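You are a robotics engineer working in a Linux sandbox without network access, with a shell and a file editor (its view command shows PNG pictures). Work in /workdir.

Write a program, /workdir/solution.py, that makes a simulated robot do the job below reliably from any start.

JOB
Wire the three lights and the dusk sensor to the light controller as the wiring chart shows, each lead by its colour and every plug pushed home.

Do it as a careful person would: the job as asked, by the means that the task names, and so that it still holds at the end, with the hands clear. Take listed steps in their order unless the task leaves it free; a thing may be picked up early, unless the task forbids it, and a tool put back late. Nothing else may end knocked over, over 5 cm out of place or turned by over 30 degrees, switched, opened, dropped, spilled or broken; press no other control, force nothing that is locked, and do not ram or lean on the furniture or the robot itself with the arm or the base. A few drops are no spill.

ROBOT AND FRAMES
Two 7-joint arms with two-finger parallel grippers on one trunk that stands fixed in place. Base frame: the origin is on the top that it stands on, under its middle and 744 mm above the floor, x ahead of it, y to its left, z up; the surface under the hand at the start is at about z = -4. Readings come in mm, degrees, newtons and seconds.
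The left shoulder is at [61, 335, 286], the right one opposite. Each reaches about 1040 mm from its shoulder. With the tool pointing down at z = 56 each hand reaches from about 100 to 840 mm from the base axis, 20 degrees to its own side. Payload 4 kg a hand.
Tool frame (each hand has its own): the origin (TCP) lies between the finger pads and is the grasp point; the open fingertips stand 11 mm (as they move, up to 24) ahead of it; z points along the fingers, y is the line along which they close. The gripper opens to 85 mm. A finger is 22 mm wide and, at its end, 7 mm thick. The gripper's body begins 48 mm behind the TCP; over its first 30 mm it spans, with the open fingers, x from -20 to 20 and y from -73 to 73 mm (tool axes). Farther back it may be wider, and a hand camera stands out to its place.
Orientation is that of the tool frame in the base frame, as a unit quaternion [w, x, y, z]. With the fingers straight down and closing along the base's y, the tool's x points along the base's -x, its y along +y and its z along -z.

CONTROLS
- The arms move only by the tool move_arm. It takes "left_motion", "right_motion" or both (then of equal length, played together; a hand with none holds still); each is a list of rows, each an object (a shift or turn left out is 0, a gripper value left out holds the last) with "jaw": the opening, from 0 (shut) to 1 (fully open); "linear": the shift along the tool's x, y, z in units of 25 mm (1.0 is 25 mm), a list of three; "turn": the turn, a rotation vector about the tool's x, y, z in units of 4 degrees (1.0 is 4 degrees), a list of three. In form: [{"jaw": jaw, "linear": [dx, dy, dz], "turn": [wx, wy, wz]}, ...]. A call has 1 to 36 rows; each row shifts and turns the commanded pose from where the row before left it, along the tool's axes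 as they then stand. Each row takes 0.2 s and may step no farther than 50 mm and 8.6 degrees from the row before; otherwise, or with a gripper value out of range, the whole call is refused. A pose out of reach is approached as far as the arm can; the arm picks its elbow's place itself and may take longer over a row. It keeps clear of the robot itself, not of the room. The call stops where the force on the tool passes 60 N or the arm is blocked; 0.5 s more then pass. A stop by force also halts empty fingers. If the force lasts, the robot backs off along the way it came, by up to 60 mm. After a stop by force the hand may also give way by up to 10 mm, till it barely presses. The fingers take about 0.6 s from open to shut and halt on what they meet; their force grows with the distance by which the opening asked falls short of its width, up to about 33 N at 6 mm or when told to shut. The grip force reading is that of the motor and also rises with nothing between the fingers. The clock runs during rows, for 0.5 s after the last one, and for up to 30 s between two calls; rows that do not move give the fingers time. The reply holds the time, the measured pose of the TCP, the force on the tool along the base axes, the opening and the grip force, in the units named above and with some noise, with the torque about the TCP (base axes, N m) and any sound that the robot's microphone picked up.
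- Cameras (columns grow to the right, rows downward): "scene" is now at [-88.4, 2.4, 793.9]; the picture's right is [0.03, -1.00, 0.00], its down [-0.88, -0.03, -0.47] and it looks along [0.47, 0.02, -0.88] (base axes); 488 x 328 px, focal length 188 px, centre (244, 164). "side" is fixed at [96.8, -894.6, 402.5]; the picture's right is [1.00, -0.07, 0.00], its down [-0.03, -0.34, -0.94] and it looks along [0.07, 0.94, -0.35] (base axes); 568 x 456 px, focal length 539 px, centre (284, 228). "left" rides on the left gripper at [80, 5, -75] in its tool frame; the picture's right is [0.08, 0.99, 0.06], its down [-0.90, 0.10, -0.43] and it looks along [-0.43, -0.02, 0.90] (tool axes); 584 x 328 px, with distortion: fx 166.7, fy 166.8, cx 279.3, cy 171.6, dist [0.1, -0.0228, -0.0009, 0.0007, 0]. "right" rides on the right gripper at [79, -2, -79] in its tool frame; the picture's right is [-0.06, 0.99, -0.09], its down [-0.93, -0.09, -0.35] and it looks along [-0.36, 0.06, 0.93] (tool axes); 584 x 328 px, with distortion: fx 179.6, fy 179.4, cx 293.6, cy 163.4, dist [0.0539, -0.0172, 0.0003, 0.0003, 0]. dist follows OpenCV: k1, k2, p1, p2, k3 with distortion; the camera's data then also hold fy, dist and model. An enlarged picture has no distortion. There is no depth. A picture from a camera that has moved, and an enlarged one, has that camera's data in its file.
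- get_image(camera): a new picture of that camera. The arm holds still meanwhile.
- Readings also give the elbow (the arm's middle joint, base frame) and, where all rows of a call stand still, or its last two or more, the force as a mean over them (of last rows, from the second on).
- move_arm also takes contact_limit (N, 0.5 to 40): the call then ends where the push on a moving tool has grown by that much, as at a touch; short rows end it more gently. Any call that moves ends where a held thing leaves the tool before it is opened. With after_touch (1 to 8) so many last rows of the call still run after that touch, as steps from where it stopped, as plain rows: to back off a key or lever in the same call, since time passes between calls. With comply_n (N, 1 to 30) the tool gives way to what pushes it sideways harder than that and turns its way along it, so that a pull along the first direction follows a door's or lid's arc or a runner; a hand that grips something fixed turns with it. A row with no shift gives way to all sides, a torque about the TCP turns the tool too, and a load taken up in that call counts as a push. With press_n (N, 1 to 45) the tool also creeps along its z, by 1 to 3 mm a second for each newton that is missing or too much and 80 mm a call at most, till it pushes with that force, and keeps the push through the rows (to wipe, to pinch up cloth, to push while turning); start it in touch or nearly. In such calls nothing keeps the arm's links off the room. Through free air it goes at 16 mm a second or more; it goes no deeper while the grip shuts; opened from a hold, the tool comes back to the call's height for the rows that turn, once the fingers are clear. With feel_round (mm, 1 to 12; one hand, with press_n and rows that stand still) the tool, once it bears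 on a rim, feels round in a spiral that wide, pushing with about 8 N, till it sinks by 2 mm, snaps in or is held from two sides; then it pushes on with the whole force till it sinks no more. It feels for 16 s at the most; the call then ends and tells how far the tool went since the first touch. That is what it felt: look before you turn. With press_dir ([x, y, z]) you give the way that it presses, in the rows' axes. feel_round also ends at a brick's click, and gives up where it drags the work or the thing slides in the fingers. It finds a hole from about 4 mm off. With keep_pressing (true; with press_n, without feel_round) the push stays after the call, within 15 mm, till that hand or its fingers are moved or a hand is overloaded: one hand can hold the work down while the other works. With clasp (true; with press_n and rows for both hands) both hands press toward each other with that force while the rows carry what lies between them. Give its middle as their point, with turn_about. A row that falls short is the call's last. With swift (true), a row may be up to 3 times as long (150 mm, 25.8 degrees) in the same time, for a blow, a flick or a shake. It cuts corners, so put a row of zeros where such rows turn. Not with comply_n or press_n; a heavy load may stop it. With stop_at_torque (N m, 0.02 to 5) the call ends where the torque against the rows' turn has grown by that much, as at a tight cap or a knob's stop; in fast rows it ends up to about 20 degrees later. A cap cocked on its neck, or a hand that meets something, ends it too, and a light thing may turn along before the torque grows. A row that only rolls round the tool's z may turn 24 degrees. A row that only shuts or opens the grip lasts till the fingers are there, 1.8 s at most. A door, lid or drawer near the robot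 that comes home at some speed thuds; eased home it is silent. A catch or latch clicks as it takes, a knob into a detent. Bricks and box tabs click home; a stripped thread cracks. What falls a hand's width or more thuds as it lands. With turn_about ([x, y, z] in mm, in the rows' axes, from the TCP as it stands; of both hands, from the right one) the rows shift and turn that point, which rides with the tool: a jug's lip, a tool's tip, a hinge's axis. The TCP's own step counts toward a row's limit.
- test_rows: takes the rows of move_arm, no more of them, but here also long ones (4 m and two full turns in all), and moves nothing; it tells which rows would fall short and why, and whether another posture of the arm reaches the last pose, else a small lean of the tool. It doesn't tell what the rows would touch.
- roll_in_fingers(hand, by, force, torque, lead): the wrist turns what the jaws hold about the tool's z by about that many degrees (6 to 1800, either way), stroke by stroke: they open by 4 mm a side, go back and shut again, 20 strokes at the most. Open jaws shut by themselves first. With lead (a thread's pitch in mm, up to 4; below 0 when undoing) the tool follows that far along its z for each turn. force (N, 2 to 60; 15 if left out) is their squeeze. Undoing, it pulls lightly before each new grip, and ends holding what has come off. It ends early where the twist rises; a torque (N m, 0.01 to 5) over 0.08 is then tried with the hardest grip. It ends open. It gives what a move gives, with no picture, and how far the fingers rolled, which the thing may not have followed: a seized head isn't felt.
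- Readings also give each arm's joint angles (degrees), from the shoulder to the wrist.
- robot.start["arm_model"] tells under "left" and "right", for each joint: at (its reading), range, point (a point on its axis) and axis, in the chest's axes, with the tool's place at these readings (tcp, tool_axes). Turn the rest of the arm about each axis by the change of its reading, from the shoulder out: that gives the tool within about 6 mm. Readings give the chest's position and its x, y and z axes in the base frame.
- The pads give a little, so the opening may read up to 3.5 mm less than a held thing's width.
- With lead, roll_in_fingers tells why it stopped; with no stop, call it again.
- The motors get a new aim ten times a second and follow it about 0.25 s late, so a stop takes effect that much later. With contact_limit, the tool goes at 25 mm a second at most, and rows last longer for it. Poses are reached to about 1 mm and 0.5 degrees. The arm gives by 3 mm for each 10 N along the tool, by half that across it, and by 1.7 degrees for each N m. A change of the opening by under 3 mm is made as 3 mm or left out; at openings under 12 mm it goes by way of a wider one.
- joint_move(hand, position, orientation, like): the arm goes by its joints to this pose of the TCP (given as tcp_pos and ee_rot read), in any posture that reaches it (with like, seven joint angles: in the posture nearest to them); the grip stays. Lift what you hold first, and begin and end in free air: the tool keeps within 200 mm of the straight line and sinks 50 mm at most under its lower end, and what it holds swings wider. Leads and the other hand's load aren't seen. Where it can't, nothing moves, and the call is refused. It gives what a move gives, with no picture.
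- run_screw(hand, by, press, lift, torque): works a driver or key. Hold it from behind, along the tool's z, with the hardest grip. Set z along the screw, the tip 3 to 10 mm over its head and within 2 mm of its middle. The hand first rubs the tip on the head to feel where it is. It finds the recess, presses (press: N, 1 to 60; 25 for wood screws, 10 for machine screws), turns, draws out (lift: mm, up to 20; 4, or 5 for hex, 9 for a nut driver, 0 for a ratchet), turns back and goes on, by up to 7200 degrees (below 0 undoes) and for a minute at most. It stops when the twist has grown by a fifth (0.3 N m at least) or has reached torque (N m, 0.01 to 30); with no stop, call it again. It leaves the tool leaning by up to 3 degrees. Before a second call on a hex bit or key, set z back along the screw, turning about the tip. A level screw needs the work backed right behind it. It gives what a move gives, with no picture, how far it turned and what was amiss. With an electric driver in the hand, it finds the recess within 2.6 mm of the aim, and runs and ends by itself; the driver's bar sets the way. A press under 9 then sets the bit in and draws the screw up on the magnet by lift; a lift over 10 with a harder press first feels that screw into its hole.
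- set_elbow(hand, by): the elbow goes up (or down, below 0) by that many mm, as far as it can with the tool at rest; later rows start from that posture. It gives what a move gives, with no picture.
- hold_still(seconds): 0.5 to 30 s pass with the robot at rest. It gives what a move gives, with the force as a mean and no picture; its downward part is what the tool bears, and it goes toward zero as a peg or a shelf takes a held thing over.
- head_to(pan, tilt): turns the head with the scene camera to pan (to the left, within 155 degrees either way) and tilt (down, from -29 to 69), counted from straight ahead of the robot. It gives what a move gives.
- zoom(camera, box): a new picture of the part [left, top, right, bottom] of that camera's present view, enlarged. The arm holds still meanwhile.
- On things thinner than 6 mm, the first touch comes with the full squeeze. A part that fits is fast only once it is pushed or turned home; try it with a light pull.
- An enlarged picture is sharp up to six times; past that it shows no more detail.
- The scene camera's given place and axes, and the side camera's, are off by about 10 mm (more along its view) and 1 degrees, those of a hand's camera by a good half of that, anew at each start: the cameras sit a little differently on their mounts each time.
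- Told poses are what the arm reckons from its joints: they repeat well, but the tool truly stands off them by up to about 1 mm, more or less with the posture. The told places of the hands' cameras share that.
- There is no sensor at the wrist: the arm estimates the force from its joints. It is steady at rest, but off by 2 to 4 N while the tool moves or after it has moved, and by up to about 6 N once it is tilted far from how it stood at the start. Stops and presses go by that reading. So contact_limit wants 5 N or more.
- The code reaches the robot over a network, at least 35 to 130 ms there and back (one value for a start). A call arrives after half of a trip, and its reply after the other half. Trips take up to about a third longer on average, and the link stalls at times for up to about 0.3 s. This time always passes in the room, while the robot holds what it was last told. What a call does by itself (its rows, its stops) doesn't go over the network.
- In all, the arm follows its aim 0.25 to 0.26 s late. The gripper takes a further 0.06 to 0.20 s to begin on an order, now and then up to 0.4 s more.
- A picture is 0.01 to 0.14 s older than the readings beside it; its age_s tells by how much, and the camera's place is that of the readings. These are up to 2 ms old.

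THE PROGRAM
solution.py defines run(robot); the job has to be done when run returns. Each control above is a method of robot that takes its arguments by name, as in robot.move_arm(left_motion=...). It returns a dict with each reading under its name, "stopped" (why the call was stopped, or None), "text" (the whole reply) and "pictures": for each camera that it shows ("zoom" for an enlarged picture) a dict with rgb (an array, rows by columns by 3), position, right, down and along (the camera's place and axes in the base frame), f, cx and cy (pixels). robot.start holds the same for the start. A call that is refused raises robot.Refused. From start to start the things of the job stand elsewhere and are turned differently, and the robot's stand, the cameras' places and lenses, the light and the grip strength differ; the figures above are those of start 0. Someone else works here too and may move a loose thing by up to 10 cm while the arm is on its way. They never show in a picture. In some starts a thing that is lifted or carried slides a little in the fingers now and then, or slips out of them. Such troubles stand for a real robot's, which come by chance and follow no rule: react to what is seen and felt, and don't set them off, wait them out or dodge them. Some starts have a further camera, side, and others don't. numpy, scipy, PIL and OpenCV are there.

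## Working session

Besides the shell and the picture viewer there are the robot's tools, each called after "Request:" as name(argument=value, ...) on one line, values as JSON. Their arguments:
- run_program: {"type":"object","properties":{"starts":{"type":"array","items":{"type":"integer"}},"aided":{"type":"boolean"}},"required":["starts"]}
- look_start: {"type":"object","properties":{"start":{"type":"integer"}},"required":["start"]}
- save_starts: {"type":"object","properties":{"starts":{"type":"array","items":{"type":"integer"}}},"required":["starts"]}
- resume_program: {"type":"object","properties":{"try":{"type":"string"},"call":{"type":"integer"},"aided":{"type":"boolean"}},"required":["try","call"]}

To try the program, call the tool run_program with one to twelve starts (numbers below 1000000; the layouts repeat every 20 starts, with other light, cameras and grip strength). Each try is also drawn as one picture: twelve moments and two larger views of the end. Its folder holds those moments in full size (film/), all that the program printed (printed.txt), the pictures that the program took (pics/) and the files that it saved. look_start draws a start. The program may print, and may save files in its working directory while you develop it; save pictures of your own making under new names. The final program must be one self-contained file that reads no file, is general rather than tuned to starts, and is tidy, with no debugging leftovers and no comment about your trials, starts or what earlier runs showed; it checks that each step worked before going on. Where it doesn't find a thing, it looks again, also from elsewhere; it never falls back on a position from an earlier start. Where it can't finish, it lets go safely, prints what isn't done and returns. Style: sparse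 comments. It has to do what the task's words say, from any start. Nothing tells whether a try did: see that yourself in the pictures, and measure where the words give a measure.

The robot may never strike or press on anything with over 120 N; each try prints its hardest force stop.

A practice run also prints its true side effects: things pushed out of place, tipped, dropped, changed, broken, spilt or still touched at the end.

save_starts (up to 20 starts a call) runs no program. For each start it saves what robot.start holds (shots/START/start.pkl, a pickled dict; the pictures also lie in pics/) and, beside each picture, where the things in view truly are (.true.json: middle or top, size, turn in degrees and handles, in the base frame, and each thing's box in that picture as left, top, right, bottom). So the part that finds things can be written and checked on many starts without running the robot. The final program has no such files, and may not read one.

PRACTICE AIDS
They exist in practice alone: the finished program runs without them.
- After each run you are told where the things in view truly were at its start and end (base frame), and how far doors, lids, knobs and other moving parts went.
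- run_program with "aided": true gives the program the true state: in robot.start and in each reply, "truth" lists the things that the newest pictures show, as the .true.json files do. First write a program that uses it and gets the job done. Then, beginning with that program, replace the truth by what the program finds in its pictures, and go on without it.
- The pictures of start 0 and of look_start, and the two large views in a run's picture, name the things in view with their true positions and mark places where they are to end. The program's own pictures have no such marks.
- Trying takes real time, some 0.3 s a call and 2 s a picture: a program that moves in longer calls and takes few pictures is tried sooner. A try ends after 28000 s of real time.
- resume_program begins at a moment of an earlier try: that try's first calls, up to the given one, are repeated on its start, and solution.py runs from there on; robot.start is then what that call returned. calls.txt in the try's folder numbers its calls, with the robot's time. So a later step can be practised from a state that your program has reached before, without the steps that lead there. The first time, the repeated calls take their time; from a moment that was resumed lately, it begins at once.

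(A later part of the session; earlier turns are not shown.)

Request:
run_program(starts=[710,711,712,713,714,715,716,717,718,719])

```text
start 710: the program ran to its end; ended at 777 s after 499 calls; force stops 0; side effects: none; picture: runs/039_start710/film.png
truly, at the start (base frame, mm): red lead middle [146.0, -21.0, -2.0]; red plug middle [168.0, 230.0, 2.0], turned -69.0 degrees; red plug middle [189.0, -288.0, 2.0], turned -91.0 degrees; blue lead middle [107.0, -31.0, -3.0]; blue plug middle [22.0, 211.0, 2.0], turned -84.0 degrees; blue plug middle [135.0, -297.0, 2.0], turned -52.0 degrees; yellow lead middle [191.0, 136.0, -3.0]; yellow plug middle [220.0, 404.0, 2.0], turned -81.0 degrees; yellow plug middle [118.0, -127.0, 2.0], turned -158.0 degrees; white lead middle [247.0, 107.0, -2.0]; white plug middle [168.0, 346.0, 2.0], turned -47.0 degrees; white plug middle [218.0, -154.0, 2.0], turned -116.0 degrees; wiring chart middle [545.0, 58.0, 137.0], turned -90.0 degrees
truly, at the end (base frame, mm): red lead middle [174.0, 173.0, 8.0]; red plug middle [318.0, 230.0, 33.0], turned -10.0 degrees; red plug middle [310.0, 107.0, 33.0], turned -94.0 degrees; blue lead middle [193.0, 199.0, 12.0]; blue plug middle [307.0, 56.0, 34.0], turned -24.0 degrees; yellow lead middle [176.0, -150.0, 9.0]; yellow plug middle [304.0, 4.0, 34.0], turned 101.0 degrees; yellow plug middle [286.0, -289.0, 33.0], turned 88.0 degrees; white lead middle [173.0, -122.0, 12.0]; white plug middle [301.0, -47.0, 33.0], turned 47.0 degrees; white plug middle [293.0, -170.0, 33.0], turned 122.0 degrees
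chart: {'red': ('A', 'STEP'), 'blue': ('B', 'POST'), 'yellow': ('C', 'SENSOR'), 'white': ('D', 'SPOT')}
white is in SPOT
white is in D
red is in STEP
red is in A
yellow is in SENSOR
yellow is in C
blue is in POST
blue is in B
done: all eight plugs are home

start 711: the program ran to its end; ended at 1101 s after 697 calls; force stops 0; side effects: none; picture: runs/039_start711/film.png
truly, at the start (base frame, mm): red lead middle [271.0, -60.0, -5.0]; red plug middle [228.0, 205.0, 0.0], turned -71.0 degrees; red plug middle [284.0, -324.0, 0.0], turned 117.0 degrees; blue lead middle [124.0, -308.0, -5.0]; blue plug middle [67.0, -45.0, 0.0], turned -102.0 degrees; blue plug middle [163.0, -574.0, 0.0], turned -59.0 degrees; yellow lead middle [164.0, -109.0, -5.0]; yellow plug middle [123.0, 133.0, 0.0], turned -76.0 degrees; yellow plug middle [163.0, -374.0, 0.0], turned -96.0 degrees; white lead middle [180.0, -184.0, -5.0]; white plug middle [201.0, 79.0, 0.0], turned -101.0 degrees; white plug middle [212.0, -450.0, 0.0], turned -71.0 degrees; wiring chart middle [543.0, -114.0, 117.0], turned -87.0 degrees; tie carton middle [638.0, -666.0, 57.0], turned 151.0 degrees; lamp carton middle [520.0, 359.0, 37.0], turned -31.0 degrees
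truly, at the end (base frame, mm): red lead middle [175.0, -96.0, 7.0]; red plug middle [285.0, 33.0, 31.0], turned -15.0 degrees; red plug middle [298.0, -88.0, 31.0], turned -142.0 degrees; blue lead middle [183.0, -31.0, 10.0]; blue plug middle [272.0, 152.0, 31.0], turned 95.0 degrees; blue plug middle [304.0, -140.0, 31.0], turned -139.0 degrees; yellow lead middle [200.0, -350.0, 8.0]; yellow plug middle [310.0, -191.0, 31.0], turned 59.0 degrees; yellow plug middle [341.0, -484.0, 31.0], turned -85.0 degrees; white lead middle [198.0, -257.0, 9.0]; white plug middle [315.0, -242.0, 32.0], turned -92.0 degrees; white plug middle [328.0, -364.0, 31.0], turned 97.0 degrees
chart: {'red': ('A', 'STEP'), 'blue': ('B', 'POST'), 'yellow': ('C', 'SENSOR'), 'white': ('D', 'SPOT')}
red is in STEP
red is in A
yellow is in SENSOR
yellow is in C
a cord lies over the white plug
blue is in POST
blue is in B
white is in SPOT
white is in D
done: all eight plugs are home

start 712: the program ran to its end; ended at 1077 s after 675 calls; force stops 0; side effects: none; picture: runs/039_start712/film.png
truly, at the start (base frame, mm): red lead middle [245.0, 36.0, -3.0]; red plug middle [181.0, 299.0, 1.0], turned -43.0 degrees; red plug middle [297.0, -229.0, 1.0], turned -61.0 degrees; blue lead middle [231.0, -137.0, -4.0]; blue plug middle [219.0, 134.0, 1.0], turned -99.0 degrees; blue plug middle [249.0, -408.0, 1.0], turned -77.0 degrees; yellow lead middle [240.0, 106.0, -2.0]; yellow plug middle [278.0, 371.0, 1.0], turned -113.0 degrees; yellow plug middle [172.0, -155.0, 1.0], turned -167.0 degrees; white lead middle [245.0, -51.0, -3.0]; white plug middle [283.0, 220.0, 1.0], turned 16.0 degrees; white plug middle [204.0, -320.0, 1.0], turned 149.0 degrees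; wiring chart middle [564.0, 38.0, 121.0], turned -80.0 degrees; lamp carton middle [556.0, 514.0, 40.0], turned -24.0 degrees
truly, at the end (base frame, mm): red lead middle [228.0, 85.0, 31.0]; red plug middle [312.0, 195.0, 31.0], turned 16.0 degrees; red plug middle [321.0, 70.0, 31.0], turned 98.0 degrees; blue lead middle [242.0, 128.0, 16.0]; blue plug middle [304.0, 315.0, 31.0], turned 92.0 degrees; blue plug middle [324.0, 20.0, 31.0], turned -86.0 degrees; yellow lead middle [250.0, -123.0, 9.0]; yellow plug middle [327.0, -28.0, 31.0], turned 26.0 degrees; yellow plug middle [347.0, -323.0, 31.0], turned 100.0 degrees; white lead middle [245.0, -81.0, 12.0]; white plug middle [331.0, -78.0, 31.0], turned 92.0 degrees; white plug middle [339.0, -204.0, 31.0], turned 172.0 degrees
chart: {'red': ('A', 'STEP'), 'blue': ('B', 'POST'), 'yellow': ('C', 'SENSOR'), 'white': ('D', 'SPOT')}
yellow is in SENSOR
yellow is in C
white is in SPOT
there is no room for the fingers
white is in D
red is in STEP
red is in A
the blue plug was not gripped well
blue is in POST
the blue plug does not lie as it seemed to
blue is in B
done: all eight plugs are home

start 713: the program ran to its end; ended at 1348 s after 796 calls; force stops 0; side effects: none; picture: runs/039_start713/film.png
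truly, at the start (base frame, mm): red lead middle [194.0, 283.0, -4.0]; red plug middle [249.0, 549.0, 2.0], turned 71.0 degrees; red plug middle [174.0, 10.0, 2.0], turned 180.0 degrees; blue lead middle [119.0, 53.0, -4.0]; blue plug middle [121.0, 303.0, 2.0], turned -175.0 degrees; blue plug middle [148.0, -212.0, 2.0], turned -89.0 degrees; yellow lead middle [151.0, 212.0, 0.0]; yellow plug middle [174.0, -60.0, 5.0], turned -79.0 degrees; white lead middle [235.0, 176.0, -4.0]; white plug middle [300.0, 419.0, 2.0], turned -169.0 degrees; white plug middle [275.0, -90.0, 2.0], turned -67.0 degrees; wiring chart middle [583.0, 104.0, 131.0], turned -95.0 degrees; lamp carton middle [634.0, 625.0, 36.0], turned -58.0 degrees
truly, at the end (base frame, mm): red lead middle [205.0, 262.0, 7.0]; red plug middle [319.0, 369.0, 35.0], turned 85.0 degrees; red plug middle [310.0, 251.0, 35.0], turned -109.0 degrees; blue lead middle [198.0, 371.0, 12.0]; blue plug middle [329.0, 488.0, 35.0], turned -94.0 degrees; blue plug middle [305.0, 197.0, 36.0], turned -94.0 degrees; yellow lead middle [191.0, 28.0, 6.0]; yellow plug middle [301.0, 142.0, 36.0], turned 108.0 degrees; yellow plug middle [279.0, -150.0, 35.0], turned -143.0 degrees; white lead middle [172.0, 71.0, 8.0]; white plug middle [297.0, 88.0, 35.0], turned 78.0 degrees; white plug middle [288.0, -30.0, 35.0], turned -97.0 degrees
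chart: {'red': ('A', 'STEP'), 'blue': ('B', 'POST'), 'yellow': ('C', 'SENSOR'), 'white': ('D', 'SPOT')}
red is in STEP
red is in A
white is in D
white is in SPOT
yellow is in SENSOR
yellow is in C
blue is in POST
no move was found
blue is in B
done: all eight plugs are home

start 714: the program ran to its end; ended at 1185 s after 740 calls; force stops 0; side effects: none; picture: runs/039_start714/film.png
truly, at the start (base frame, mm): red lead middle [315.0, 265.0, -3.0]; red plug middle [510.0, 460.0, 3.0], turned -130.0 degrees; red plug middle [120.0, 71.0, 3.0], turned -126.0 degrees; blue lead middle [207.0, 321.0, -3.0]; blue plug middle [368.0, 510.0, 3.0], turned -127.0 degrees; blue plug middle [-44.0, 232.0, 3.0], turned -170.0 degrees; yellow lead middle [181.0, 203.0, -3.0]; yellow plug middle [370.0, 399.0, 3.0], turned -160.0 degrees; yellow plug middle [-36.0, 90.0, 3.0], turned -176.0 degrees; white lead middle [300.0, 162.0, -3.0]; white plug middle [477.0, 369.0, 3.0], turned -131.0 degrees; white plug middle [110.0, -27.0, 3.0], turned 82.0 degrees; wiring chart middle [608.0, 54.0, 135.0], turned -135.0 degrees
truly, at the end (base frame, mm): red lead middle [407.0, 393.0, 10.0]; red plug middle [478.0, 309.0, 37.0], turned -58.0 degrees; red plug middle [398.0, 226.0, 37.0], turned 46.0 degrees; blue lead middle [394.0, 389.0, 11.0]; blue plug middle [562.0, 395.0, 37.0], turned 37.0 degrees; blue plug middle [359.0, 186.0, 37.0], turned 48.0 degrees; yellow lead middle [164.0, 137.0, 12.0]; yellow plug middle [319.0, 145.0, 36.0], turned -18.0 degrees; yellow plug middle [118.0, -65.0, 37.0], turned 46.0 degrees; white lead middle [145.0, 167.0, 9.0]; white plug middle [281.0, 105.0, 37.0], turned 42.0 degrees; white plug middle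 [200.0, 21.0, 37.0], turned 113.0 degrees
chart: {'red': ('A', 'STEP'), 'blue': ('B', 'POST'), 'yellow': ('C', 'SENSOR'), 'white': ('D', 'SPOT')}
white is in SPOT
white is in D
red is in STEP
the left hand was stopped: stopped in row 3 (left hand): the force on the tool changed by as much as was asked; the commanded pose now lies on the row's line, as far along as the tool got
a cord lies over the red plug
red is in A
yellow is in SENSOR
yellow is in C
blue is in POST
blue is in B
done: all eight plugs are home

start 715: the program ran to its end; ended at 1186 s after 796 calls; force stops 0; side effects: none; picture: runs/039_start715/film.png
truly, at the start (base frame, mm): red lead middle [399.0, 320.0, 2.0]; red plug middle [564.0, 522.0, 6.0], turned -90.0 degrees; red plug middle [235.0, 114.0, 6.0], turned -112.0 degrees; blue lead middle [134.0, 171.0, 1.0]; blue plug middle [320.0, 353.0, 6.0], turned -156.0 degrees; blue plug middle [-109.0, 83.0, 6.0], turned -94.0 degrees; yellow lead middle [280.0, 247.0, 2.0]; yellow plug middle [446.0, 456.0, 6.0], turned -66.0 degrees; yellow plug middle [67.0, 84.0, 6.0], turned 176.0 degrees; white lead middle [337.0, 252.0, 1.0]; white plug middle [533.0, 442.0, 6.0], turned -138.0 degrees; white plug middle [141.0, 63.0, 6.0], turned -129.0 degrees; wiring chart middle [463.0, -39.0, 132.0], turned -141.0 degrees
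truly, at the end (base frame, mm): red lead middle [354.0, 361.0, 11.0]; red plug middle [484.0, 303.0, 36.0], turned -76.0 degrees; red plug middle [394.0, 216.0, 36.0], turned 55.0 degrees; blue lead middle [395.0, 331.0, 17.0]; blue plug middle [569.0, 387.0, 37.0], turned -134.0 degrees; blue plug middle [358.0, 181.0, 37.0], turned -135.0 degrees; yellow lead middle [129.0, 117.0, 15.0]; yellow plug middle [323.0, 146.0, 38.0], turned -177.0 degrees; yellow plug middle [112.0, -61.0, 36.0], turned 46.0 degrees; white lead middle [194.0, 185.0, 12.0]; white plug middle [287.0, 110.0, 36.0], turned -134.0 degrees; white plug middle [198.0, 23.0, 36.0], turned 116.0 degrees
chart: {'red': ('A', 'STEP'), 'blue': ('B', 'POST'), 'yellow': ('C', 'SENSOR'), 'white': ('D', 'SPOT')}
white is in SPOT
white is in D
red is in A
red is in STEP
a cord lies over the blue plug
blue is in POST
blue is in B
yellow is in SENSOR
the right hand was stopped: stopped in row 2 (right hand): the force on the tool changed by as much as was asked; the commanded pose now lies on the row's line, as far along as the tool got
a cord lies over the yellow plug
yellow is in C
done: all eight plugs are home

start 716: the program ran to its end; ended at 1650 s after 940 calls; force stops 0; side effects: none; picture: runs/039_start716/film.png
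truly, at the start (base frame, mm): red lead middle [192.0, -292.0, 0.0]; red plug middle [159.0, -20.0, 5.0], turned -89.0 degrees; red plug middle [182.0, -562.0, 5.0], turned -126.0 degrees; blue lead middle [135.0, -283.0, 0.0]; blue plug middle [82.0, -32.0, 5.0], turned -67.0 degrees; blue plug middle [41.0, -525.0, 5.0], turned -79.0 degrees; yellow lead middle [179.0, -207.0, 2.0]; yellow plug middle [138.0, 64.0, 5.0], turned -43.0 degrees; yellow plug middle [162.0, -470.0, 5.0], turned -133.0 degrees; white lead middle [266.0, -231.0, 0.0]; white plug middle [231.0, 35.0, 5.0], turned -104.0 degrees; white plug middle [270.0, -502.0, 5.0], turned -93.0 degrees; wiring chart middle [545.0, -242.0, 139.0], turned -86.0 degrees; tie carton middle [614.0, -701.0, 21.0], turned -88.0 degrees
truly, at the end (base frame, mm): red lead middle [176.0, -15.0, 23.0]; red plug middle [288.0, -3.0, 39.0], turned 1.0 degrees; red plug middle [292.0, -120.0, 40.0], turned -84.0 degrees; blue lead middle [164.0, -33.0, 9.0]; blue plug middle [284.0, 117.0, 39.0], turned 88.0 degrees; blue plug middle [294.0, -175.0, 39.0], turned -99.0 degrees; yellow lead middle [187.0, -343.0, 19.0]; yellow plug middle [295.0, -230.0, 39.0], turned -90.0 degrees; yellow plug middle [306.0, -522.0, 39.0], turned -90.0 degrees; white lead middle [212.0, -252.0, 17.0]; white plug middle [297.0, -285.0, 39.0], turned -88.0 degrees; white plug middle [301.0, -401.0, 40.0], turned -90.0 degrees
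chart: {'red': ('A', 'STEP'), 'blue': ('B', 'POST'), 'yellow': ('C', 'SENSOR'), 'white': ('D', 'SPOT')}
white is in SPOT
white is in D
blue is in POST
blue is in B
yellow is in SENSOR
yellow is in C
red is in STEP
another cord lies against the red one
the left hand was stopped: stopped in row 3 (left hand): the force on the tool changed by as much as was asked; the commanded pose now lies on the row's line, as far along as the tool got
red is in A
the left hand was stopped: stopped in row 2 (left hand): the force on the tool changed by as much as was asked; the commanded pose now lies on the row's line, as far along as the tool got
done: all eight plugs are home

start 717: the program ran to its end; ended at 2703 s after 1631 calls; force stops 0; side effects: none; picture: runs/039_start717/film.png
truly, at the start (base frame, mm): red lead middle [161.0, -102.0, 3.0]; red plug middle [192.0, 168.0, 7.0], turned -95.0 degrees; red plug middle [128.0, -372.0, 7.0], turned 164.0 degrees; blue lead middle [9.0, -295.0, 2.0]; blue plug middle [111.0, -72.0, 7.0], turned -135.0 degrees; blue plug middle [80.0, -520.0, 7.0], turned -51.0 degrees; yellow lead middle [184.0, -42.0, 2.0]; yellow plug middle [159.0, 230.0, 7.0], turned -26.0 degrees; yellow plug middle [176.0, -310.0, 9.0], turned 166.0 degrees; white lead middle [160.0, -181.0, 2.0]; white plug middle [133.0, 90.0, 7.0], turned 153.0 degrees; white plug middle [180.0, -452.0, 7.0], turned -82.0 degrees; wiring chart middle [502.0, -221.0, 125.0], turned -92.0 degrees; lamp carton middle [501.0, 325.0, 41.0], turned -97.0 degrees
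truly, at the end (base frame, mm): red lead middle [121.0, -64.0, 19.0]; red plug middle [228.0, 30.0, 38.0], turned -82.0 degrees; red plug middle [226.0, -94.0, 37.0], turned 122.0 degrees; blue lead middle [129.0, -16.0, 13.0]; blue plug middle [229.0, 150.0, 37.0], turned 81.0 degrees; blue plug middle [225.0, -144.0, 37.0], turned -122.0 degrees; yellow lead middle [150.0, -278.0, 17.0]; yellow plug middle [224.0, -194.0, 39.0], turned -94.0 degrees; yellow plug middle [220.0, -488.0, 38.0], turned -95.0 degrees; white lead middle [145.0, -228.0, 24.0]; white plug middle [223.0, -245.0, 38.0], turned -107.0 degrees; white plug middle [222.0, -369.0, 38.0], turned 88.0 degrees
chart: {'red': ('A', 'STEP'), 'blue': ('B', 'POST'), 'yellow': ('C', 'SENSOR'), 'white': ('D', 'SPOT')}
the left hand finds no place to look from
the left hand finds no place to look from
there is no room for the fingers
blue is in B
blue is in POST
a cord lies over the red plug
another cord lies against the red one
a cord lies over the red plug
there is no room for the fingers
the white cord was not gripped well
red is in STEP
red is in A
the left hand was stopped: stopped in row 2 (left hand): the force on the tool changed by as much as was asked; the commanded pose now lies on the row's line, as far along as the tool got
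white is in SPOT
white is in D
the yellow plug does not lie as it seemed to
there is no room for the fingers
yellow is in SENSOR
yellow is in C
there is no room for the fingers
there is no room for the fingers
there is no room for the fingers
the red cord was not gripped well
the left hand was stopped: stopped in row 2 (left hand): the force on the tool changed by as much as was asked; the commanded pose now lies on the row's line, as far along as the tool got
the leads could not all be laid well clear of the robot
not done: a lead may still touch the robot

start 718: the program ran to its end; ended at 1323 s after 1026 calls; force stops 0; side effects: none; picture: runs/039_start718/film.png
truly, at the start (base frame, mm): red lead middle [192.0, 153.0, -3.0]; red plug middle [130.0, 410.0, 0.0], turned -77.0 degrees; red plug middle [221.0, -111.0, 1.0], turned -61.0 degrees; blue lead middle [51.0, 4.0, -5.0]; blue plug middle [39.0, 251.0, 0.0], turned -93.0 degrees; blue plug middle [16.0, -243.0, 0.0], turned -105.0 degrees; yellow lead middle [209.0, 156.0, 0.0]; yellow plug middle [249.0, 421.0, 0.0], turned -176.0 degrees; yellow plug middle [139.0, -96.0, 1.0], turned -124.0 degrees; white lead middle [204.0, 44.0, -2.0]; white plug middle [257.0, 310.0, 0.0], turned 158.0 degrees; white plug middle [178.0, -225.0, 0.0], turned -169.0 degrees; wiring chart middle [531.0, 120.0, 132.0], turned -95.0 degrees; lamp carton middle [606.0, 570.0, 38.0], turned -96.0 degrees
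truly, at the end (base frame, mm): red lead middle [209.0, 145.0, 15.0]; red plug middle [286.0, 277.0, 31.0], turned 82.0 degrees; red plug middle [274.0, 155.0, 32.0], turned 77.0 degrees; blue lead middle [213.0, 224.0, 19.0]; blue plug middle [297.0, 397.0, 31.0], turned -93.0 degrees; blue plug middle [269.0, 104.0, 31.0], turned -120.0 degrees; yellow lead middle [156.0, -49.0, 8.0]; yellow plug middle [265.0, 54.0, 32.0], turned 107.0 degrees; yellow plug middle [237.0, -240.0, 31.0], turned 89.0 degrees; white lead middle [181.0, 4.0, 15.0]; white plug middle [260.0, 2.0, 32.0], turned -79.0 degrees; white plug middle [248.0, -120.0, 32.0], turned 83.0 degrees
chart: {'red': ('A', 'STEP'), 'blue': ('B', 'POST'), 'yellow': ('C', 'SENSOR'), 'white': ('D', 'SPOT')}
the blue plug has slid too far in the fingers
blue is in POST
blue is in B
yellow is in SENSOR
yellow is in C
red is in STEP
red is in A
the right hand is held back
the white plug was not gripped well
white is in SPOT
another cord lies against the white one
white is in D
done: all eight plugs are home

start 719: the program ran to its end; ended at 1001 s after 683 calls; force stops 0; side effects: none; picture: runs/039_start719/film.png
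truly, at the start (base frame, mm): red lead middle [256.0, 61.0, 3.0]; red plug middle [279.0, 333.0, 7.0], turned -94.0 degrees; red plug middle [212.0, -207.0, 7.0], turned -97.0 degrees; blue lead middle [133.0, 20.0, 2.0]; blue plug middle [152.0, 280.0, 7.0], turned -91.0 degrees; blue plug middle [108.0, -236.0, 7.0], turned -103.0 degrees; yellow lead middle [174.0, 18.0, 2.0]; yellow plug middle [179.0, 285.0, 7.0], turned -73.0 degrees; yellow plug middle [177.0, -248.0, 7.0], turned -111.0 degrees; white lead middle [232.0, -122.0, 2.0]; white plug middle [237.0, 152.0, 7.0], turned -94.0 degrees; white plug middle [216.0, -395.0, 7.0], turned -91.0 degrees; wiring chart middle [564.0, 18.0, 135.0], turned -89.0 degrees; tie carton middle [619.0, -573.0, 23.0], turned -118.0 degrees
truly, at the end (base frame, mm): red lead middle [208.0, 128.0, 13.0]; red plug middle [320.0, 170.0, 40.0], turned 81.0 degrees; red plug middle [319.0, 51.0, 40.0], turned -156.0 degrees; blue lead middle [197.0, 156.0, 23.0]; blue plug middle [321.0, 290.0, 40.0], turned 89.0 degrees; blue plug middle [319.0, -3.0, 41.0], turned -60.0 degrees; yellow lead middle [190.0, -203.0, 16.0]; yellow plug middle [319.0, -57.0, 41.0], turned 179.0 degrees; yellow plug middle [317.0, -350.0, 41.0], turned 91.0 degrees; white lead middle [179.0, -156.0, 17.0]; white plug middle [318.0, -111.0, 40.0], turned -87.0 degrees; white plug middle [318.0, -230.0, 40.0], turned 100.0 degrees
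chart: {'red': ('A', 'STEP'), 'blue': ('B', 'POST'), 'yellow': ('C', 'SENSOR'), 'white': ('D', 'SPOT')}
red is in STEP
red is in A
white is in SPOT
a cord lies over the white plug
white is in D
a cord lies over the yellow plug
blue is in POST
blue is in B
yellow is in SENSOR
yellow is in C
done: all eight plugs are home
```

View /workdir/runs/039_start717/film.png

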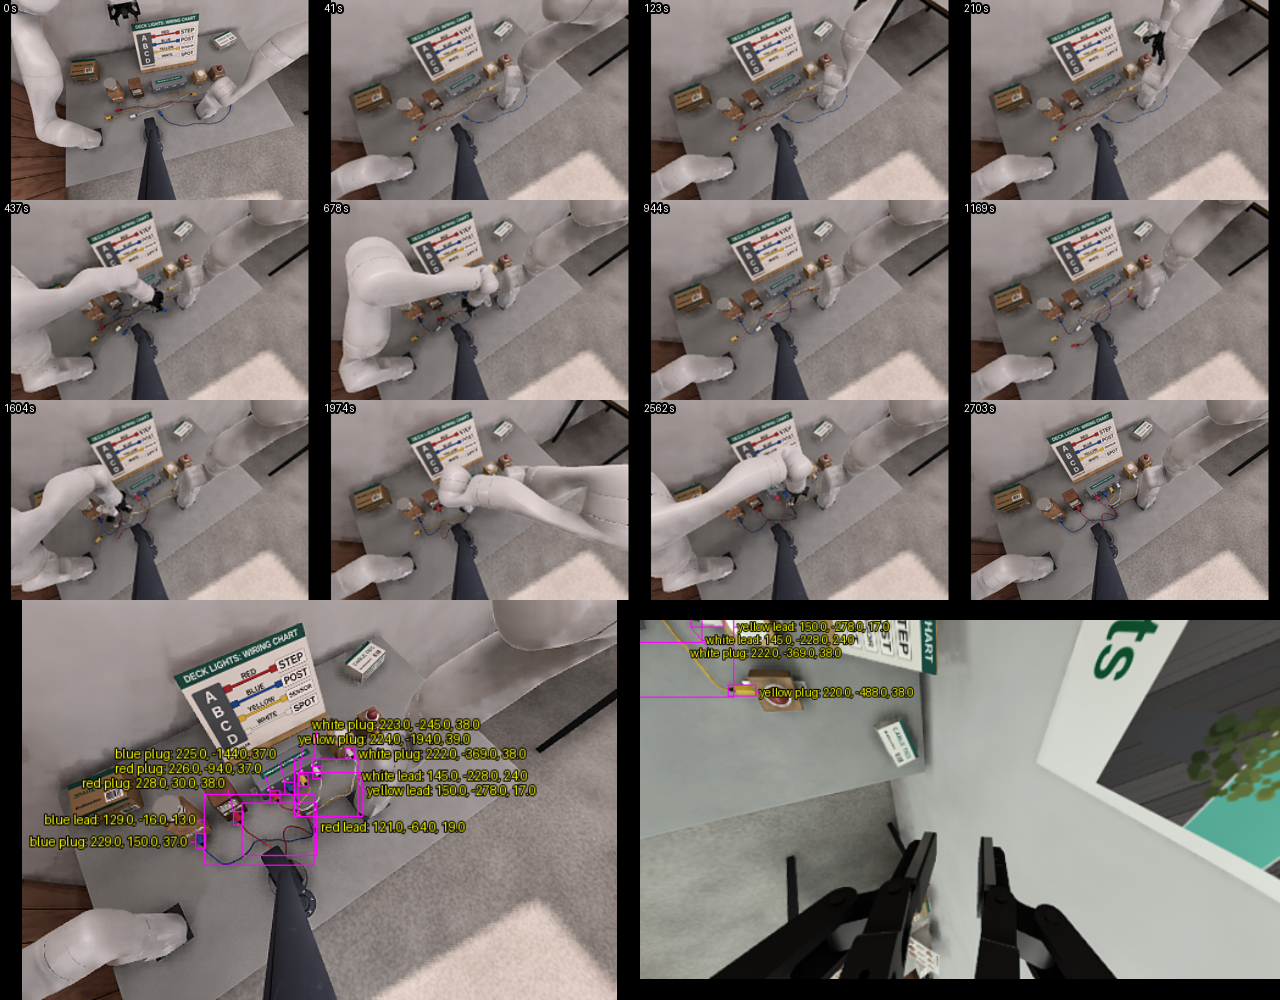

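```bash
cd /workdir; cmp solution.py dev/solution_039.py && echo same; ls runs/039_start717 runs/039_start717/film; ls runs/039_start717/pics | tail -24 | grep png
```

```text
same
runs/039_start717:
calls.txt
film
film.png
pics
printed.txt
solution.py

runs/039_start717/film:
00_0s.png
01_41s.png
02_123s.png
03_210s.png
04_437s.png
05_678s.png
06_944s.png
07_1169s.png
08_1604s.png
09_1974s.png
10_2562s.png
11_2703s.png
959_zoom.png
960_zoom.png
961_zoom.png
962_zoom.png
964_zoom.png
965_zoom.png
966_zoom.png
967_zoom.png
968_zoom.png
969_zoom.png
972_zoom.png
995_zoom.png
```

Request:
run_program(starts=[720,721,722,723,724,725,726,727,728,729])

```text
start 720: the program ran to its end; ended at 973 s after 678 calls; force stops 0; side effects: none; picture: runs/040_start720/film.png
truly, at the start (base frame, mm): red lead middle [292.0, 96.0, -1.0]; red plug middle [318.0, 361.0, 4.0], turned -76.0 degrees; red plug middle [275.0, -171.0, 4.0], turned -33.0 degrees; blue lead middle [200.0, -150.0, 0.0]; blue plug middle [273.0, 108.0, 4.0], turned -120.0 degrees; blue plug middle [176.0, -420.0, 4.0], turned -135.0 degrees; yellow lead middle [109.0, -29.0, -1.0]; yellow plug middle [56.0, 212.0, 4.0], turned -48.0 degrees; yellow plug middle [133.0, -290.0, 4.0], turned -111.0 degrees; white lead middle [234.0, -74.0, -1.0]; white plug middle [222.0, 199.0, 4.0], turned -75.0 degrees; white plug middle [246.0, -346.0, 4.0], turned -80.0 degrees; wiring chart middle [562.0, 34.0, 122.0], turned -85.0 degrees; tie carton middle [661.0, -525.0, 20.0], turned -92.0 degrees
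truly, at the end (base frame, mm): red lead middle [188.0, 59.0, 11.0]; red plug middle [316.0, 165.0, 35.0], turned 163.0 degrees; red plug middle [319.0, 39.0, 34.0], turned -139.0 degrees; blue lead middle [197.0, 152.0, 9.0]; blue plug middle [313.0, 285.0, 34.0], turned 89.0 degrees; blue plug middle [320.0, -10.0, 34.0], turned -148.0 degrees; yellow lead middle [200.0, -215.0, 12.0]; yellow plug middle [322.0, -60.0, 34.0], turned -90.0 degrees; yellow plug middle [329.0, -355.0, 34.0], turned 92.0 degrees; white lead middle [190.0, -146.0, 10.0]; white plug middle [323.0, -109.0, 34.0], turned 2.0 degrees; white plug middle [326.0, -235.0, 34.0], turned 107.0 degrees
chart: {'red': ('A', 'STEP'), 'blue': ('B', 'POST'), 'yellow': ('C', 'SENSOR'), 'white': ('D', 'SPOT')}
white is in SPOT
white is in D
yellow is in SENSOR
yellow is in C
there is no room for the fingers
blue is in POST
blue is in B
red is in A
red is in STEP
done: all eight plugs are home

start 721: the program ran to its end; ended at 2246 s after 1495 calls; force stops 0; side effects: none; picture: runs/040_start721/film.png
truly, at the start (base frame, mm): red lead middle [278.0, 320.0, -1.0]; red plug middle [177.0, 566.0, 4.0], turned -1.0 degrees; red plug middle [272.0, 58.0, 4.0], turned -123.0 degrees; blue lead middle [121.0, 239.0, -1.0]; blue plug middle [126.0, 499.0, 4.0], turned -79.0 degrees; blue plug middle [68.0, -19.0, 4.0], turned -102.0 degrees; yellow lead middle [190.0, 138.0, -1.0]; yellow plug middle [172.0, 403.0, 4.0], turned -78.0 degrees; yellow plug middle [95.0, -80.0, 4.0], turned 177.0 degrees; white lead middle [250.0, 195.0, -1.0]; white plug middle [282.0, 400.0, 4.0], turned 6.0 degrees; white plug middle [203.0, -57.0, 4.0], turned -87.0 degrees; wiring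 chart middle [566.0, 160.0, 134.0], turned -93.0 degrees; lamp carton middle [654.0, 652.0, 78.0], turned 172.0 degrees
truly, at the end (base frame, mm): red lead middle [246.0, 343.0, 15.0]; red plug middle [322.0, 375.0, 37.0], turned -96.0 degrees; red plug middle [310.0, 256.0, 37.0], turned -102.0 degrees; blue lead middle [231.0, 405.0, 23.0]; blue plug middle [334.0, 495.0, 37.0], turned -97.0 degrees; blue plug middle [304.0, 203.0, 37.0], turned -97.0 degrees; yellow lead middle [170.0, 32.0, 13.0]; yellow plug middle [299.0, 149.0, 37.0], turned 19.0 degrees; yellow plug middle [269.0, -142.0, 37.0], turned 168.0 degrees; white lead middle [172.0, 19.0, 10.0]; white plug middle [293.0, 95.0, 37.0], turned -58.0 degrees; white plug middle [281.0, -23.0, 37.0], turned -158.0 degrees
chart: {'red': ('A', 'STEP'), 'blue': ('B', 'POST'), 'yellow': ('C', 'SENSOR'), 'white': ('D', 'SPOT')}
red is in A
the red plug was not gripped well
the red plug was not gripped well
red is in STEP
the yellow plug has slid too far in the fingers
white is in SPOT
another cord lies against the white one
white is in D
yellow is in SENSOR
yellow is in C
blue is in POST
a cord lies over the blue plug
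blue is in B
the left hand was stopped: stopped in row 3 (left hand): the force on the tool changed by as much as was asked; the commanded pose now lies on the row's line, as far along as the tool got
done: all eight plugs are home

start 722: the program ran to its end; ended at 1527 s after 980 calls; force stops 0; side effects: none; picture: runs/040_start722/film.png
truly, at the start (base frame, mm): red lead middle [317.0, 207.0, -2.0]; red plug middle [334.0, 478.0, 3.0], turned -97.0 degrees; red plug middle [234.0, -47.0, 4.0], turned -116.0 degrees; blue lead middle [149.0, 45.0, -2.0]; blue plug middle [129.0, 296.0, 3.0], turned -94.0 degrees; blue plug middle [102.0, -200.0, 3.0], turned -98.0 degrees; yellow lead middle [148.0, 114.0, -1.0]; yellow plug middle [168.0, 374.0, 3.0], turned -103.0 degrees; yellow plug middle [159.0, -144.0, 4.0], turned -63.0 degrees; white lead middle [256.0, 27.0, -1.0]; white plug middle [245.0, 290.0, 3.0], turned 168.0 degrees; white plug middle [281.0, -239.0, 3.0], turned -83.0 degrees; lamp carton middle [653.0, 651.0, 38.0], turned -144.0 degrees; wiring chart middle [603.0, 176.0, 126.0], turned -95.0 degrees
truly, at the end (base frame, mm): red lead middle [208.0, 243.0, 14.0]; red plug middle [347.0, 343.0, 38.0], turned 86.0 degrees; red plug middle [337.0, 228.0, 38.0], turned -128.0 degrees; blue lead middle [222.0, 324.0, 16.0]; blue plug middle [358.0, 464.0, 38.0], turned -93.0 degrees; blue plug middle [332.0, 173.0, 38.0], turned -91.0 degrees; yellow lead middle [187.0, -12.0, 14.0]; yellow plug middle [327.0, 117.0, 38.0], turned 77.0 degrees; yellow plug middle [302.0, -174.0, 38.0], turned 84.0 degrees; white lead middle [184.0, 37.0, 11.0]; white plug middle [322.0, 61.0, 38.0], turned 45.0 degrees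; white plug middle [312.0, -54.0, 38.0], turned 95.0 degrees
chart: {'red': ('A', 'STEP'), 'blue': ('B', 'POST'), 'yellow': ('C', 'SENSOR'), 'white': ('D', 'SPOT')}
red is in STEP
red is in A
white is in SPOT
white is in D
yellow is in C
another cord lies against the yellow one
yellow is in SENSOR
blue is in POST
there is no room for the fingers
blue is in B
done: all eight plugs are home

start 723: the program ran to its end; ended at 925 s after 629 calls; force stops 0; side effects: none; picture: runs/040_start723/film.png
truly, at the start (base frame, mm): red lead middle [173.0, 110.0, 0.0]; red plug middle [218.0, 343.0, 6.0], turned 137.0 degrees; red plug middle [157.0, -147.0, 5.0], turned -18.0 degrees; blue lead middle [226.0, 33.0, 2.0]; blue plug middle [135.0, 287.0, 5.0], turned -62.0 degrees; blue plug middle [299.0, -228.0, 5.0], turned -177.0 degrees; yellow lead middle [252.0, 83.0, 0.0]; yellow plug middle [257.0, 355.0, 5.0], turned -127.0 degrees; yellow plug middle [214.0, -187.0, 5.0], turned -103.0 degrees; white lead middle [225.0, -81.0, 1.0]; white plug middle [211.0, 192.0, 5.0], turned -87.0 degrees; white plug middle [241.0, -353.0, 5.0], turned -88.0 degrees; wiring chart middle [572.0, 46.0, 133.0], turned -86.0 degrees; tie carton middle [646.0, -487.0, 22.0], turned -54.0 degrees
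truly, at the end (base frame, mm): red lead middle [177.0, 121.0, 10.0]; red plug middle [307.0, 178.0, 36.0], turned -81.0 degrees; red plug middle [316.0, 55.0, 36.0], turned 131.0 degrees; blue lead middle [193.0, 122.0, 13.0]; blue plug middle [299.0, 298.0, 36.0], turned 94.0 degrees; blue plug middle [319.0, 4.0, 36.0], turned 90.0 degrees; yellow lead middle [222.0, -227.0, 12.0]; yellow plug middle [323.0, -46.0, 36.0], turned 97.0 degrees; yellow plug middle [344.0, -340.0, 36.0], turned 98.0 degrees; white lead middle [219.0, -109.0, 12.0]; white plug middle [327.0, -97.0, 36.0], turned 37.0 degrees; white plug middle [335.0, -221.0, 35.0], turned 165.0 degrees
chart: {'red': ('A', 'STEP'), 'blue': ('B', 'POST'), 'yellow': ('C', 'SENSOR'), 'white': ('D', 'SPOT')}
white is in SPOT
white is in D
red is in STEP
red is in A
blue is in POST
blue is in B
yellow is in SENSOR
the yellow cord was not gripped well
yellow is in C
done: all eight plugs are home

start 724: the program ran to its end; ended at 1229 s after 871 calls; force stops 0; side effects: none; picture: runs/040_start724/film.png
truly, at the start (base frame, mm): red lead middle [271.0, 164.0, 0.0]; red plug middle [355.0, 425.0, 4.0], turned -113.0 degrees; red plug middle [160.0, -83.0, 4.0], turned -165.0 degrees; blue lead middle [107.0, -45.0, -1.0]; blue plug middle [162.0, 208.0, 4.0], turned 58.0 degrees; blue plug middle [172.0, -303.0, 4.0], turned -77.0 degrees; yellow lead middle [150.0, 81.0, 0.0]; yellow plug middle [158.0, 328.0, 4.0], turned -50.0 degrees; yellow plug middle [59.0, -170.0, 4.0], turned -132.0 degrees; white lead middle [268.0, 2.0, -1.0]; white plug middle [244.0, 271.0, 4.0], turned -79.0 degrees; white plug middle [241.0, -261.0, 4.0], turned -87.0 degrees; wiring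 chart middle [553.0, 33.0, 131.0], turned -96.0 degrees
truly, at the end (base frame, mm): red lead middle [231.0, 190.0, 13.0]; red plug middle [317.0, 218.0, 38.0], turned 80.0 degrees; red plug middle [307.0, 101.0, 38.0], turned 169.0 degrees; blue lead middle [196.0, 218.0, 13.0]; blue plug middle [327.0, 337.0, 39.0], turned 85.0 degrees; blue plug middle [302.0, 46.0, 39.0], turned 72.0 degrees; yellow lead middle [158.0, -143.0, 12.0]; yellow plug middle [297.0, -9.0, 38.0], turned 41.0 degrees; yellow plug middle [272.0, -300.0, 38.0], turned 85.0 degrees; white lead middle [169.0, -59.0, 11.0]; white plug middle [292.0, -64.0, 39.0], turned 59.0 degrees; white plug middle [283.0, -181.0, 38.0], turned 171.0 degrees
chart: {'red': ('A', 'STEP'), 'blue': ('B', 'POST'), 'yellow': ('C', 'SENSOR'), 'white': ('D', 'SPOT')}
red is in STEP
red is in A
white is in SPOT
white is in D
a cord lies over the yellow plug
yellow is in SENSOR
yellow is in C
a cord lies over the blue plug
blue is in POST
a cord lies over the blue plug
blue is in B
done: all eight plugs are home

start 725: the program ran to its end; ended at 1228 s after 791 calls; force stops 0; side effects: none; picture: runs/040_start725/film.png
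truly, at the start (base frame, mm): red lead middle [182.0, 65.0, -3.0]; red plug middle [150.0, 330.0, 2.0], turned -15.0 degrees; red plug middle [193.0, -189.0, 2.0], turned -43.0 degrees; blue lead middle [-50.0, 3.0, -4.0]; blue plug middle [33.0, 216.0, 2.0], turned -113.0 degrees; blue plug middle [12.0, -253.0, 2.0], turned -57.0 degrees; yellow lead middle [194.0, 170.0, -3.0]; yellow plug middle [249.0, 414.0, 2.0], turned -87.0 degrees; yellow plug middle [123.0, -80.0, 2.0], turned -158.0 degrees; white lead middle [239.0, -87.0, -3.0]; white plug middle [222.0, 177.0, 2.0], turned -86.0 degrees; white plug middle [274.0, -348.0, 2.0], turned -103.0 degrees; wiring chart middle [539.0, -111.0, 127.0], turned -89.0 degrees; lamp carton middle [573.0, 514.0, 40.0], turned -127.0 degrees
truly, at the end (base frame, mm): red lead middle [197.0, 80.0, 18.0]; red plug middle [293.0, 211.0, 34.0], turned -91.0 degrees; red plug middle [289.0, 89.0, 34.0], turned 101.0 degrees; blue lead middle [204.0, 157.0, 14.0]; blue plug middle [297.0, 330.0, 33.0], turned 87.0 degrees; blue plug middle [287.0, 37.0, 33.0], turned 126.0 degrees; yellow lead middle [166.0, -134.0, 9.0]; yellow plug middle [285.0, -15.0, 34.0], turned 147.0 degrees; yellow plug middle [274.0, -309.0, 33.0], turned 88.0 degrees; white lead middle [166.0, -86.0, 10.0]; white plug middle [283.0, -66.0, 33.0], turned -92.0 degrees; white plug middle [279.0, -189.0, 33.0], turned -148.0 degrees
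chart: {'red': ('A', 'STEP'), 'blue': ('B', 'POST'), 'yellow': ('C', 'SENSOR'), 'white': ('D', 'SPOT')}
blue is in B
blue is in POST
white is in SPOT
the white cord was not gripped well
another cord lies against the white one
white is in D
there is no room for the fingers
yellow is in SENSOR
yellow is in C
red is in STEP
red is in A
done: all eight plugs are home

start 726: the program ran to its end; ended at 1248 s after 784 calls; force stops 0; side effects: none; picture: runs/040_start726/film.png
truly, at the start (base frame, mm): red lead middle [147.0, -111.0, 0.0]; red plug middle [170.0, 148.0, 4.0], turned -85.0 degrees; red plug middle [189.0, -374.0, 5.0], turned -84.0 degrees; blue lead middle [227.0, -221.0, 2.0]; blue plug middle [239.0, 28.0, 4.0], turned -150.0 degrees; blue plug middle [123.0, -457.0, 4.0], turned -9.0 degrees; yellow lead middle [199.0, 89.0, -1.0]; yellow plug middle [166.0, 344.0, 4.0], turned -72.0 degrees; yellow plug middle [224.0, -165.0, 4.0], turned -95.0 degrees; white lead middle [279.0, -67.0, 0.0]; white plug middle [276.0, 203.0, 4.0], turned -19.0 degrees; white plug middle [204.0, -306.0, 7.0], turned 97.0 degrees; wiring chart middle [579.0, 80.0, 127.0], turned -89.0 degrees; tie carton middle [552.0, -576.0, 21.0], turned -39.0 degrees; lamp carton middle [585.0, 470.0, 73.0], turned -7.0 degrees
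truly, at the end (base frame, mm): red lead middle [194.0, 47.0, 10.0]; red plug middle [314.0, 165.0, 33.0], turned 52.0 degrees; red plug middle [311.0, 37.0, 33.0], turned 172.0 degrees; blue lead middle [201.0, 115.0, 19.0]; blue plug middle [317.0, 285.0, 34.0], turned 90.0 degrees; blue plug middle [310.0, -11.0, 34.0], turned 90.0 degrees; yellow lead middle [194.0, -230.0, 15.0]; yellow plug middle [309.0, -59.0, 33.0], turned 72.0 degrees; yellow plug middle [301.0, -355.0, 33.0], turned 96.0 degrees; white lead middle [210.0, -146.0, 20.0]; white plug middle [308.0, -106.0, 33.0], turned -92.0 degrees; white plug middle [303.0, -235.0, 33.0], turned 96.0 degrees
chart: {'red': ('A', 'STEP'), 'blue': ('B', 'POST'), 'yellow': ('C', 'SENSOR'), 'white': ('D', 'SPOT')}
red is in STEP
red is in A
the blue plug was not gripped well
a cord lies over the blue plug
blue is in POST
blue is in B
white is in SPOT
the right hand is held back
white is in D
the left hand is held back
yellow is in SENSOR
yellow is in C
done: all eight plugs are home

start 727: the program ran to its end; ended at 901 s after 574 calls; force stops 0; side effects: none; picture: runs/040_start727/film.png
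truly, at the start (base frame, mm): red lead middle [308.0, 286.0, 0.0]; red plug middle [518.0, 453.0, 5.0], turned -106.0 degrees; red plug middle [81.0, 159.0, 5.0], turned -170.0 degrees; blue lead middle [242.0, 356.0, -1.0]; blue plug middle [327.0, 592.0, 5.0], turned -116.0 degrees; blue plug middle [26.0, 231.0, 5.0], turned -135.0 degrees; yellow lead middle [334.0, 381.0, -1.0]; yellow plug middle [467.0, 615.0, 5.0], turned -123.0 degrees; yellow plug middle [143.0, 190.0, 5.0], turned -159.0 degrees; white lead middle [303.0, 215.0, -1.0]; white plug middle [483.0, 403.0, 5.0], turned -137.0 degrees; white plug middle [113.0, 54.0, 5.0], turned -139.0 degrees; wiring chart middle [466.0, -28.0, 135.0], turned -136.0 degrees
truly, at the end (base frame, mm): red lead middle [325.0, 397.0, 13.0]; red plug middle [471.0, 347.0, 38.0], turned -21.0 degrees; red plug middle [391.0, 259.0, 38.0], turned -136.0 degrees; blue lead middle [352.0, 402.0, 12.0]; blue plug middle [551.0, 436.0, 38.0], turned -24.0 degrees; blue plug middle [355.0, 218.0, 39.0], turned -125.0 degrees; yellow lead middle [139.0, 146.0, 17.0]; yellow plug middle [319.0, 178.0, 38.0], turned 40.0 degrees; yellow plug middle [124.0, -40.0, 38.0], turned 48.0 degrees; white lead middle [129.0, 137.0, 12.0]; white plug middle [283.0, 137.0, 38.0], turned 49.0 degrees; white plug middle [204.0, 49.0, 38.0], turned 111.0 degrees
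chart: {'red': ('A', 'STEP'), 'blue': ('B', 'POST'), 'yellow': ('C', 'SENSOR'), 'white': ('D', 'SPOT')}
red is in STEP
red is in A
white is in SPOT
another cord lies against the white one
white is in D
yellow is in SENSOR
yellow is in C
blue is in POST
blue is in B
done: all eight plugs are home

start 728: the program ran to its end; ended at 1287 s after 776 calls; force stops 0; side effects: none; picture: runs/040_start728/film.png
truly, at the start (base frame, mm): red lead middle [257.0, 58.0, -5.0]; red plug middle [272.0, 310.0, 0.0], turned -81.0 degrees; red plug middle [234.0, -208.0, 0.0], turned -72.0 degrees; blue lead middle [176.0, -99.0, -4.0]; blue plug middle [161.0, 169.0, 0.0], turned -120.0 degrees; blue plug middle [190.0, -370.0, 0.0], turned -64.0 degrees; yellow lead middle [185.0, 88.0, -5.0]; yellow plug middle [217.0, 356.0, 0.0], turned -89.0 degrees; yellow plug middle [148.0, -181.0, 0.0], turned -119.0 degrees; white lead middle [235.0, -89.0, -4.0]; white plug middle [219.0, 179.0, 2.0], turned 178.0 degrees; white plug middle [249.0, -356.0, 0.0], turned -21.0 degrees; wiring chart middle [543.0, -105.0, 130.0], turned -93.0 degrees
truly, at the end (base frame, mm): red lead middle [206.0, 112.0, 5.0]; red plug middle [312.0, 153.0, 31.0], turned 88.0 degrees; red plug middle [312.0, 29.0, 31.0], turned 125.0 degrees; blue lead middle [190.0, 129.0, 11.0]; blue plug middle [312.0, 273.0, 31.0], turned 87.0 degrees; blue plug middle [312.0, -22.0, 32.0], turned 73.0 degrees; yellow lead middle [242.0, -152.0, 11.0]; yellow plug middle [312.0, -71.0, 31.0], turned 87.0 degrees; yellow plug middle [312.0, -366.0, 31.0], turned 91.0 degrees; white lead middle [242.0, -106.0, 8.0]; white plug middle [312.0, -123.0, 31.0], turned -88.0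 degrees; white plug middle [312.0, -247.0, 30.0], turned 100.0 degrees
chart: {'red': ('A', 'STEP'), 'blue': ('B', 'POST'), 'yellow': ('C', 'SENSOR'), 'white': ('D', 'SPOT')}
white is in SPOT
white is in D
a cord lies over the red plug
red is in STEP
red is in A
yellow is in SENSOR
yellow is in C
blue is in POST
the right hand was stopped: stopped in row 3 (right hand): the force on the tool changed by as much as was asked; the commanded pose now lies on the row's line, as far along as the tool got
a cord lies over the blue plug
the right hand was stopped: stopped in row 2 (right hand): the force on the tool changed by as much as was asked; the commanded pose now lies on the row's line, as far along as the tool got
the blue cord was not gripped well
blue is in B
done: all eight plugs are home

start 729: the program ran to its end; ended at 1200 s after 740 calls; force stops 0; side effects: none; picture: runs/040_start729/film.png
truly, at the start (base frame, mm): red lead middle [226.0, 241.0, 1.0]; red plug middle [169.0, 508.0, 6.0], turned -74.0 degrees; red plug middle [282.0, -26.0, 6.0], turned -103.0 degrees; blue lead middle [67.0, -7.0, 1.0]; blue plug middle [24.0, 252.0, 6.0], turned -79.0 degrees; blue plug middle [104.0, -254.0, 6.0], turned -79.0 degrees; yellow lead middle [193.0, 236.0, 2.0]; yellow plug middle [267.0, 481.0, 6.0], turned 161.0 degrees; yellow plug middle [180.0, -35.0, 6.0], turned -15.0 degrees; white lead middle [215.0, 133.0, 2.0]; white plug middle [272.0, 387.0, 8.0], turned 130.0 degrees; white plug middle [229.0, -138.0, 6.0], turned -2.0 degrees; wiring chart middle [546.0, 141.0, 135.0], turned -80.0 degrees; lamp carton middle [588.0, 617.0, 43.0], turned -92.0 degrees
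truly, at the end (base frame, mm): red lead middle [145.0, 200.0, 12.0]; red plug middle [278.0, 295.0, 39.0], turned 91.0 degrees; red plug middle [285.0, 175.0, 39.0], turned 108.0 degrees; blue lead middle [208.0, 202.0, 35.0]; blue plug middle [271.0, 414.0, 40.0], turned -86.0 degrees; blue plug middle [288.0, 122.0, 39.0], turned -86.0 degrees; yellow lead middle [188.0, -55.0, 15.0]; yellow plug middle [291.0, 69.0, 39.0], turned 106.0 degrees; yellow plug middle [307.0, -224.0, 39.0], turned 94.0 degrees; white lead middle [160.0, -66.0, 13.0]; white plug middle [294.0, 16.0, 39.0], turned 36.0 degrees; white plug middle [300.0, -104.0, 38.0], turned -178.0 degrees
chart: {'red': ('A', 'STEP'), 'blue': ('B', 'POST'), 'yellow': ('C', 'SENSOR'), 'white': ('D', 'SPOT')}
white is in SPOT
white is in D
yellow is in SENSOR
yellow is in C
red is in A
red is in STEP
blue is in POST
blue is in B
done: all eight plugs are home
```

```bash
cd /workdir; cmp solution.py runs/040_start729/solution.py && cmp solution.py runs/039_start710/solution.py && echo "same file"; grep -c dbg solution.py; grep -n '#' solution.py | grep -v -- '-----' ; grep -il -e thud -e pop runs/0{39,40}_*/calls.txt runs/0{39,40}_*/printed.txt; for p in 'slid too far' 'not gripped well' 'was stopped\|held back' 'not home' 'slipped out'; do echo "$p: $(grep -l "$p" runs/0{39,40}_*/printed.txt | sed 's/.*start//; s/\/.*//' | paste -sd' ')"; done
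```

```text
same file
0
20:# Each device's height over its socket, and the spans of its lamp or dome: inward, to the left and up.
1544:        # The plug is turned the way that leaves the cord in an open loop.
1612:        # The plug follows the cord's run until the cord is straight.
1629:            # A cord is stiff enough to push its other plug along.
slid too far: 718 721
not gripped well: 712 717 718 721 723 725 726 728
was stopped\|held back: 714 715 716 717 718 721 726 728
not home: 
slipped out: 
```

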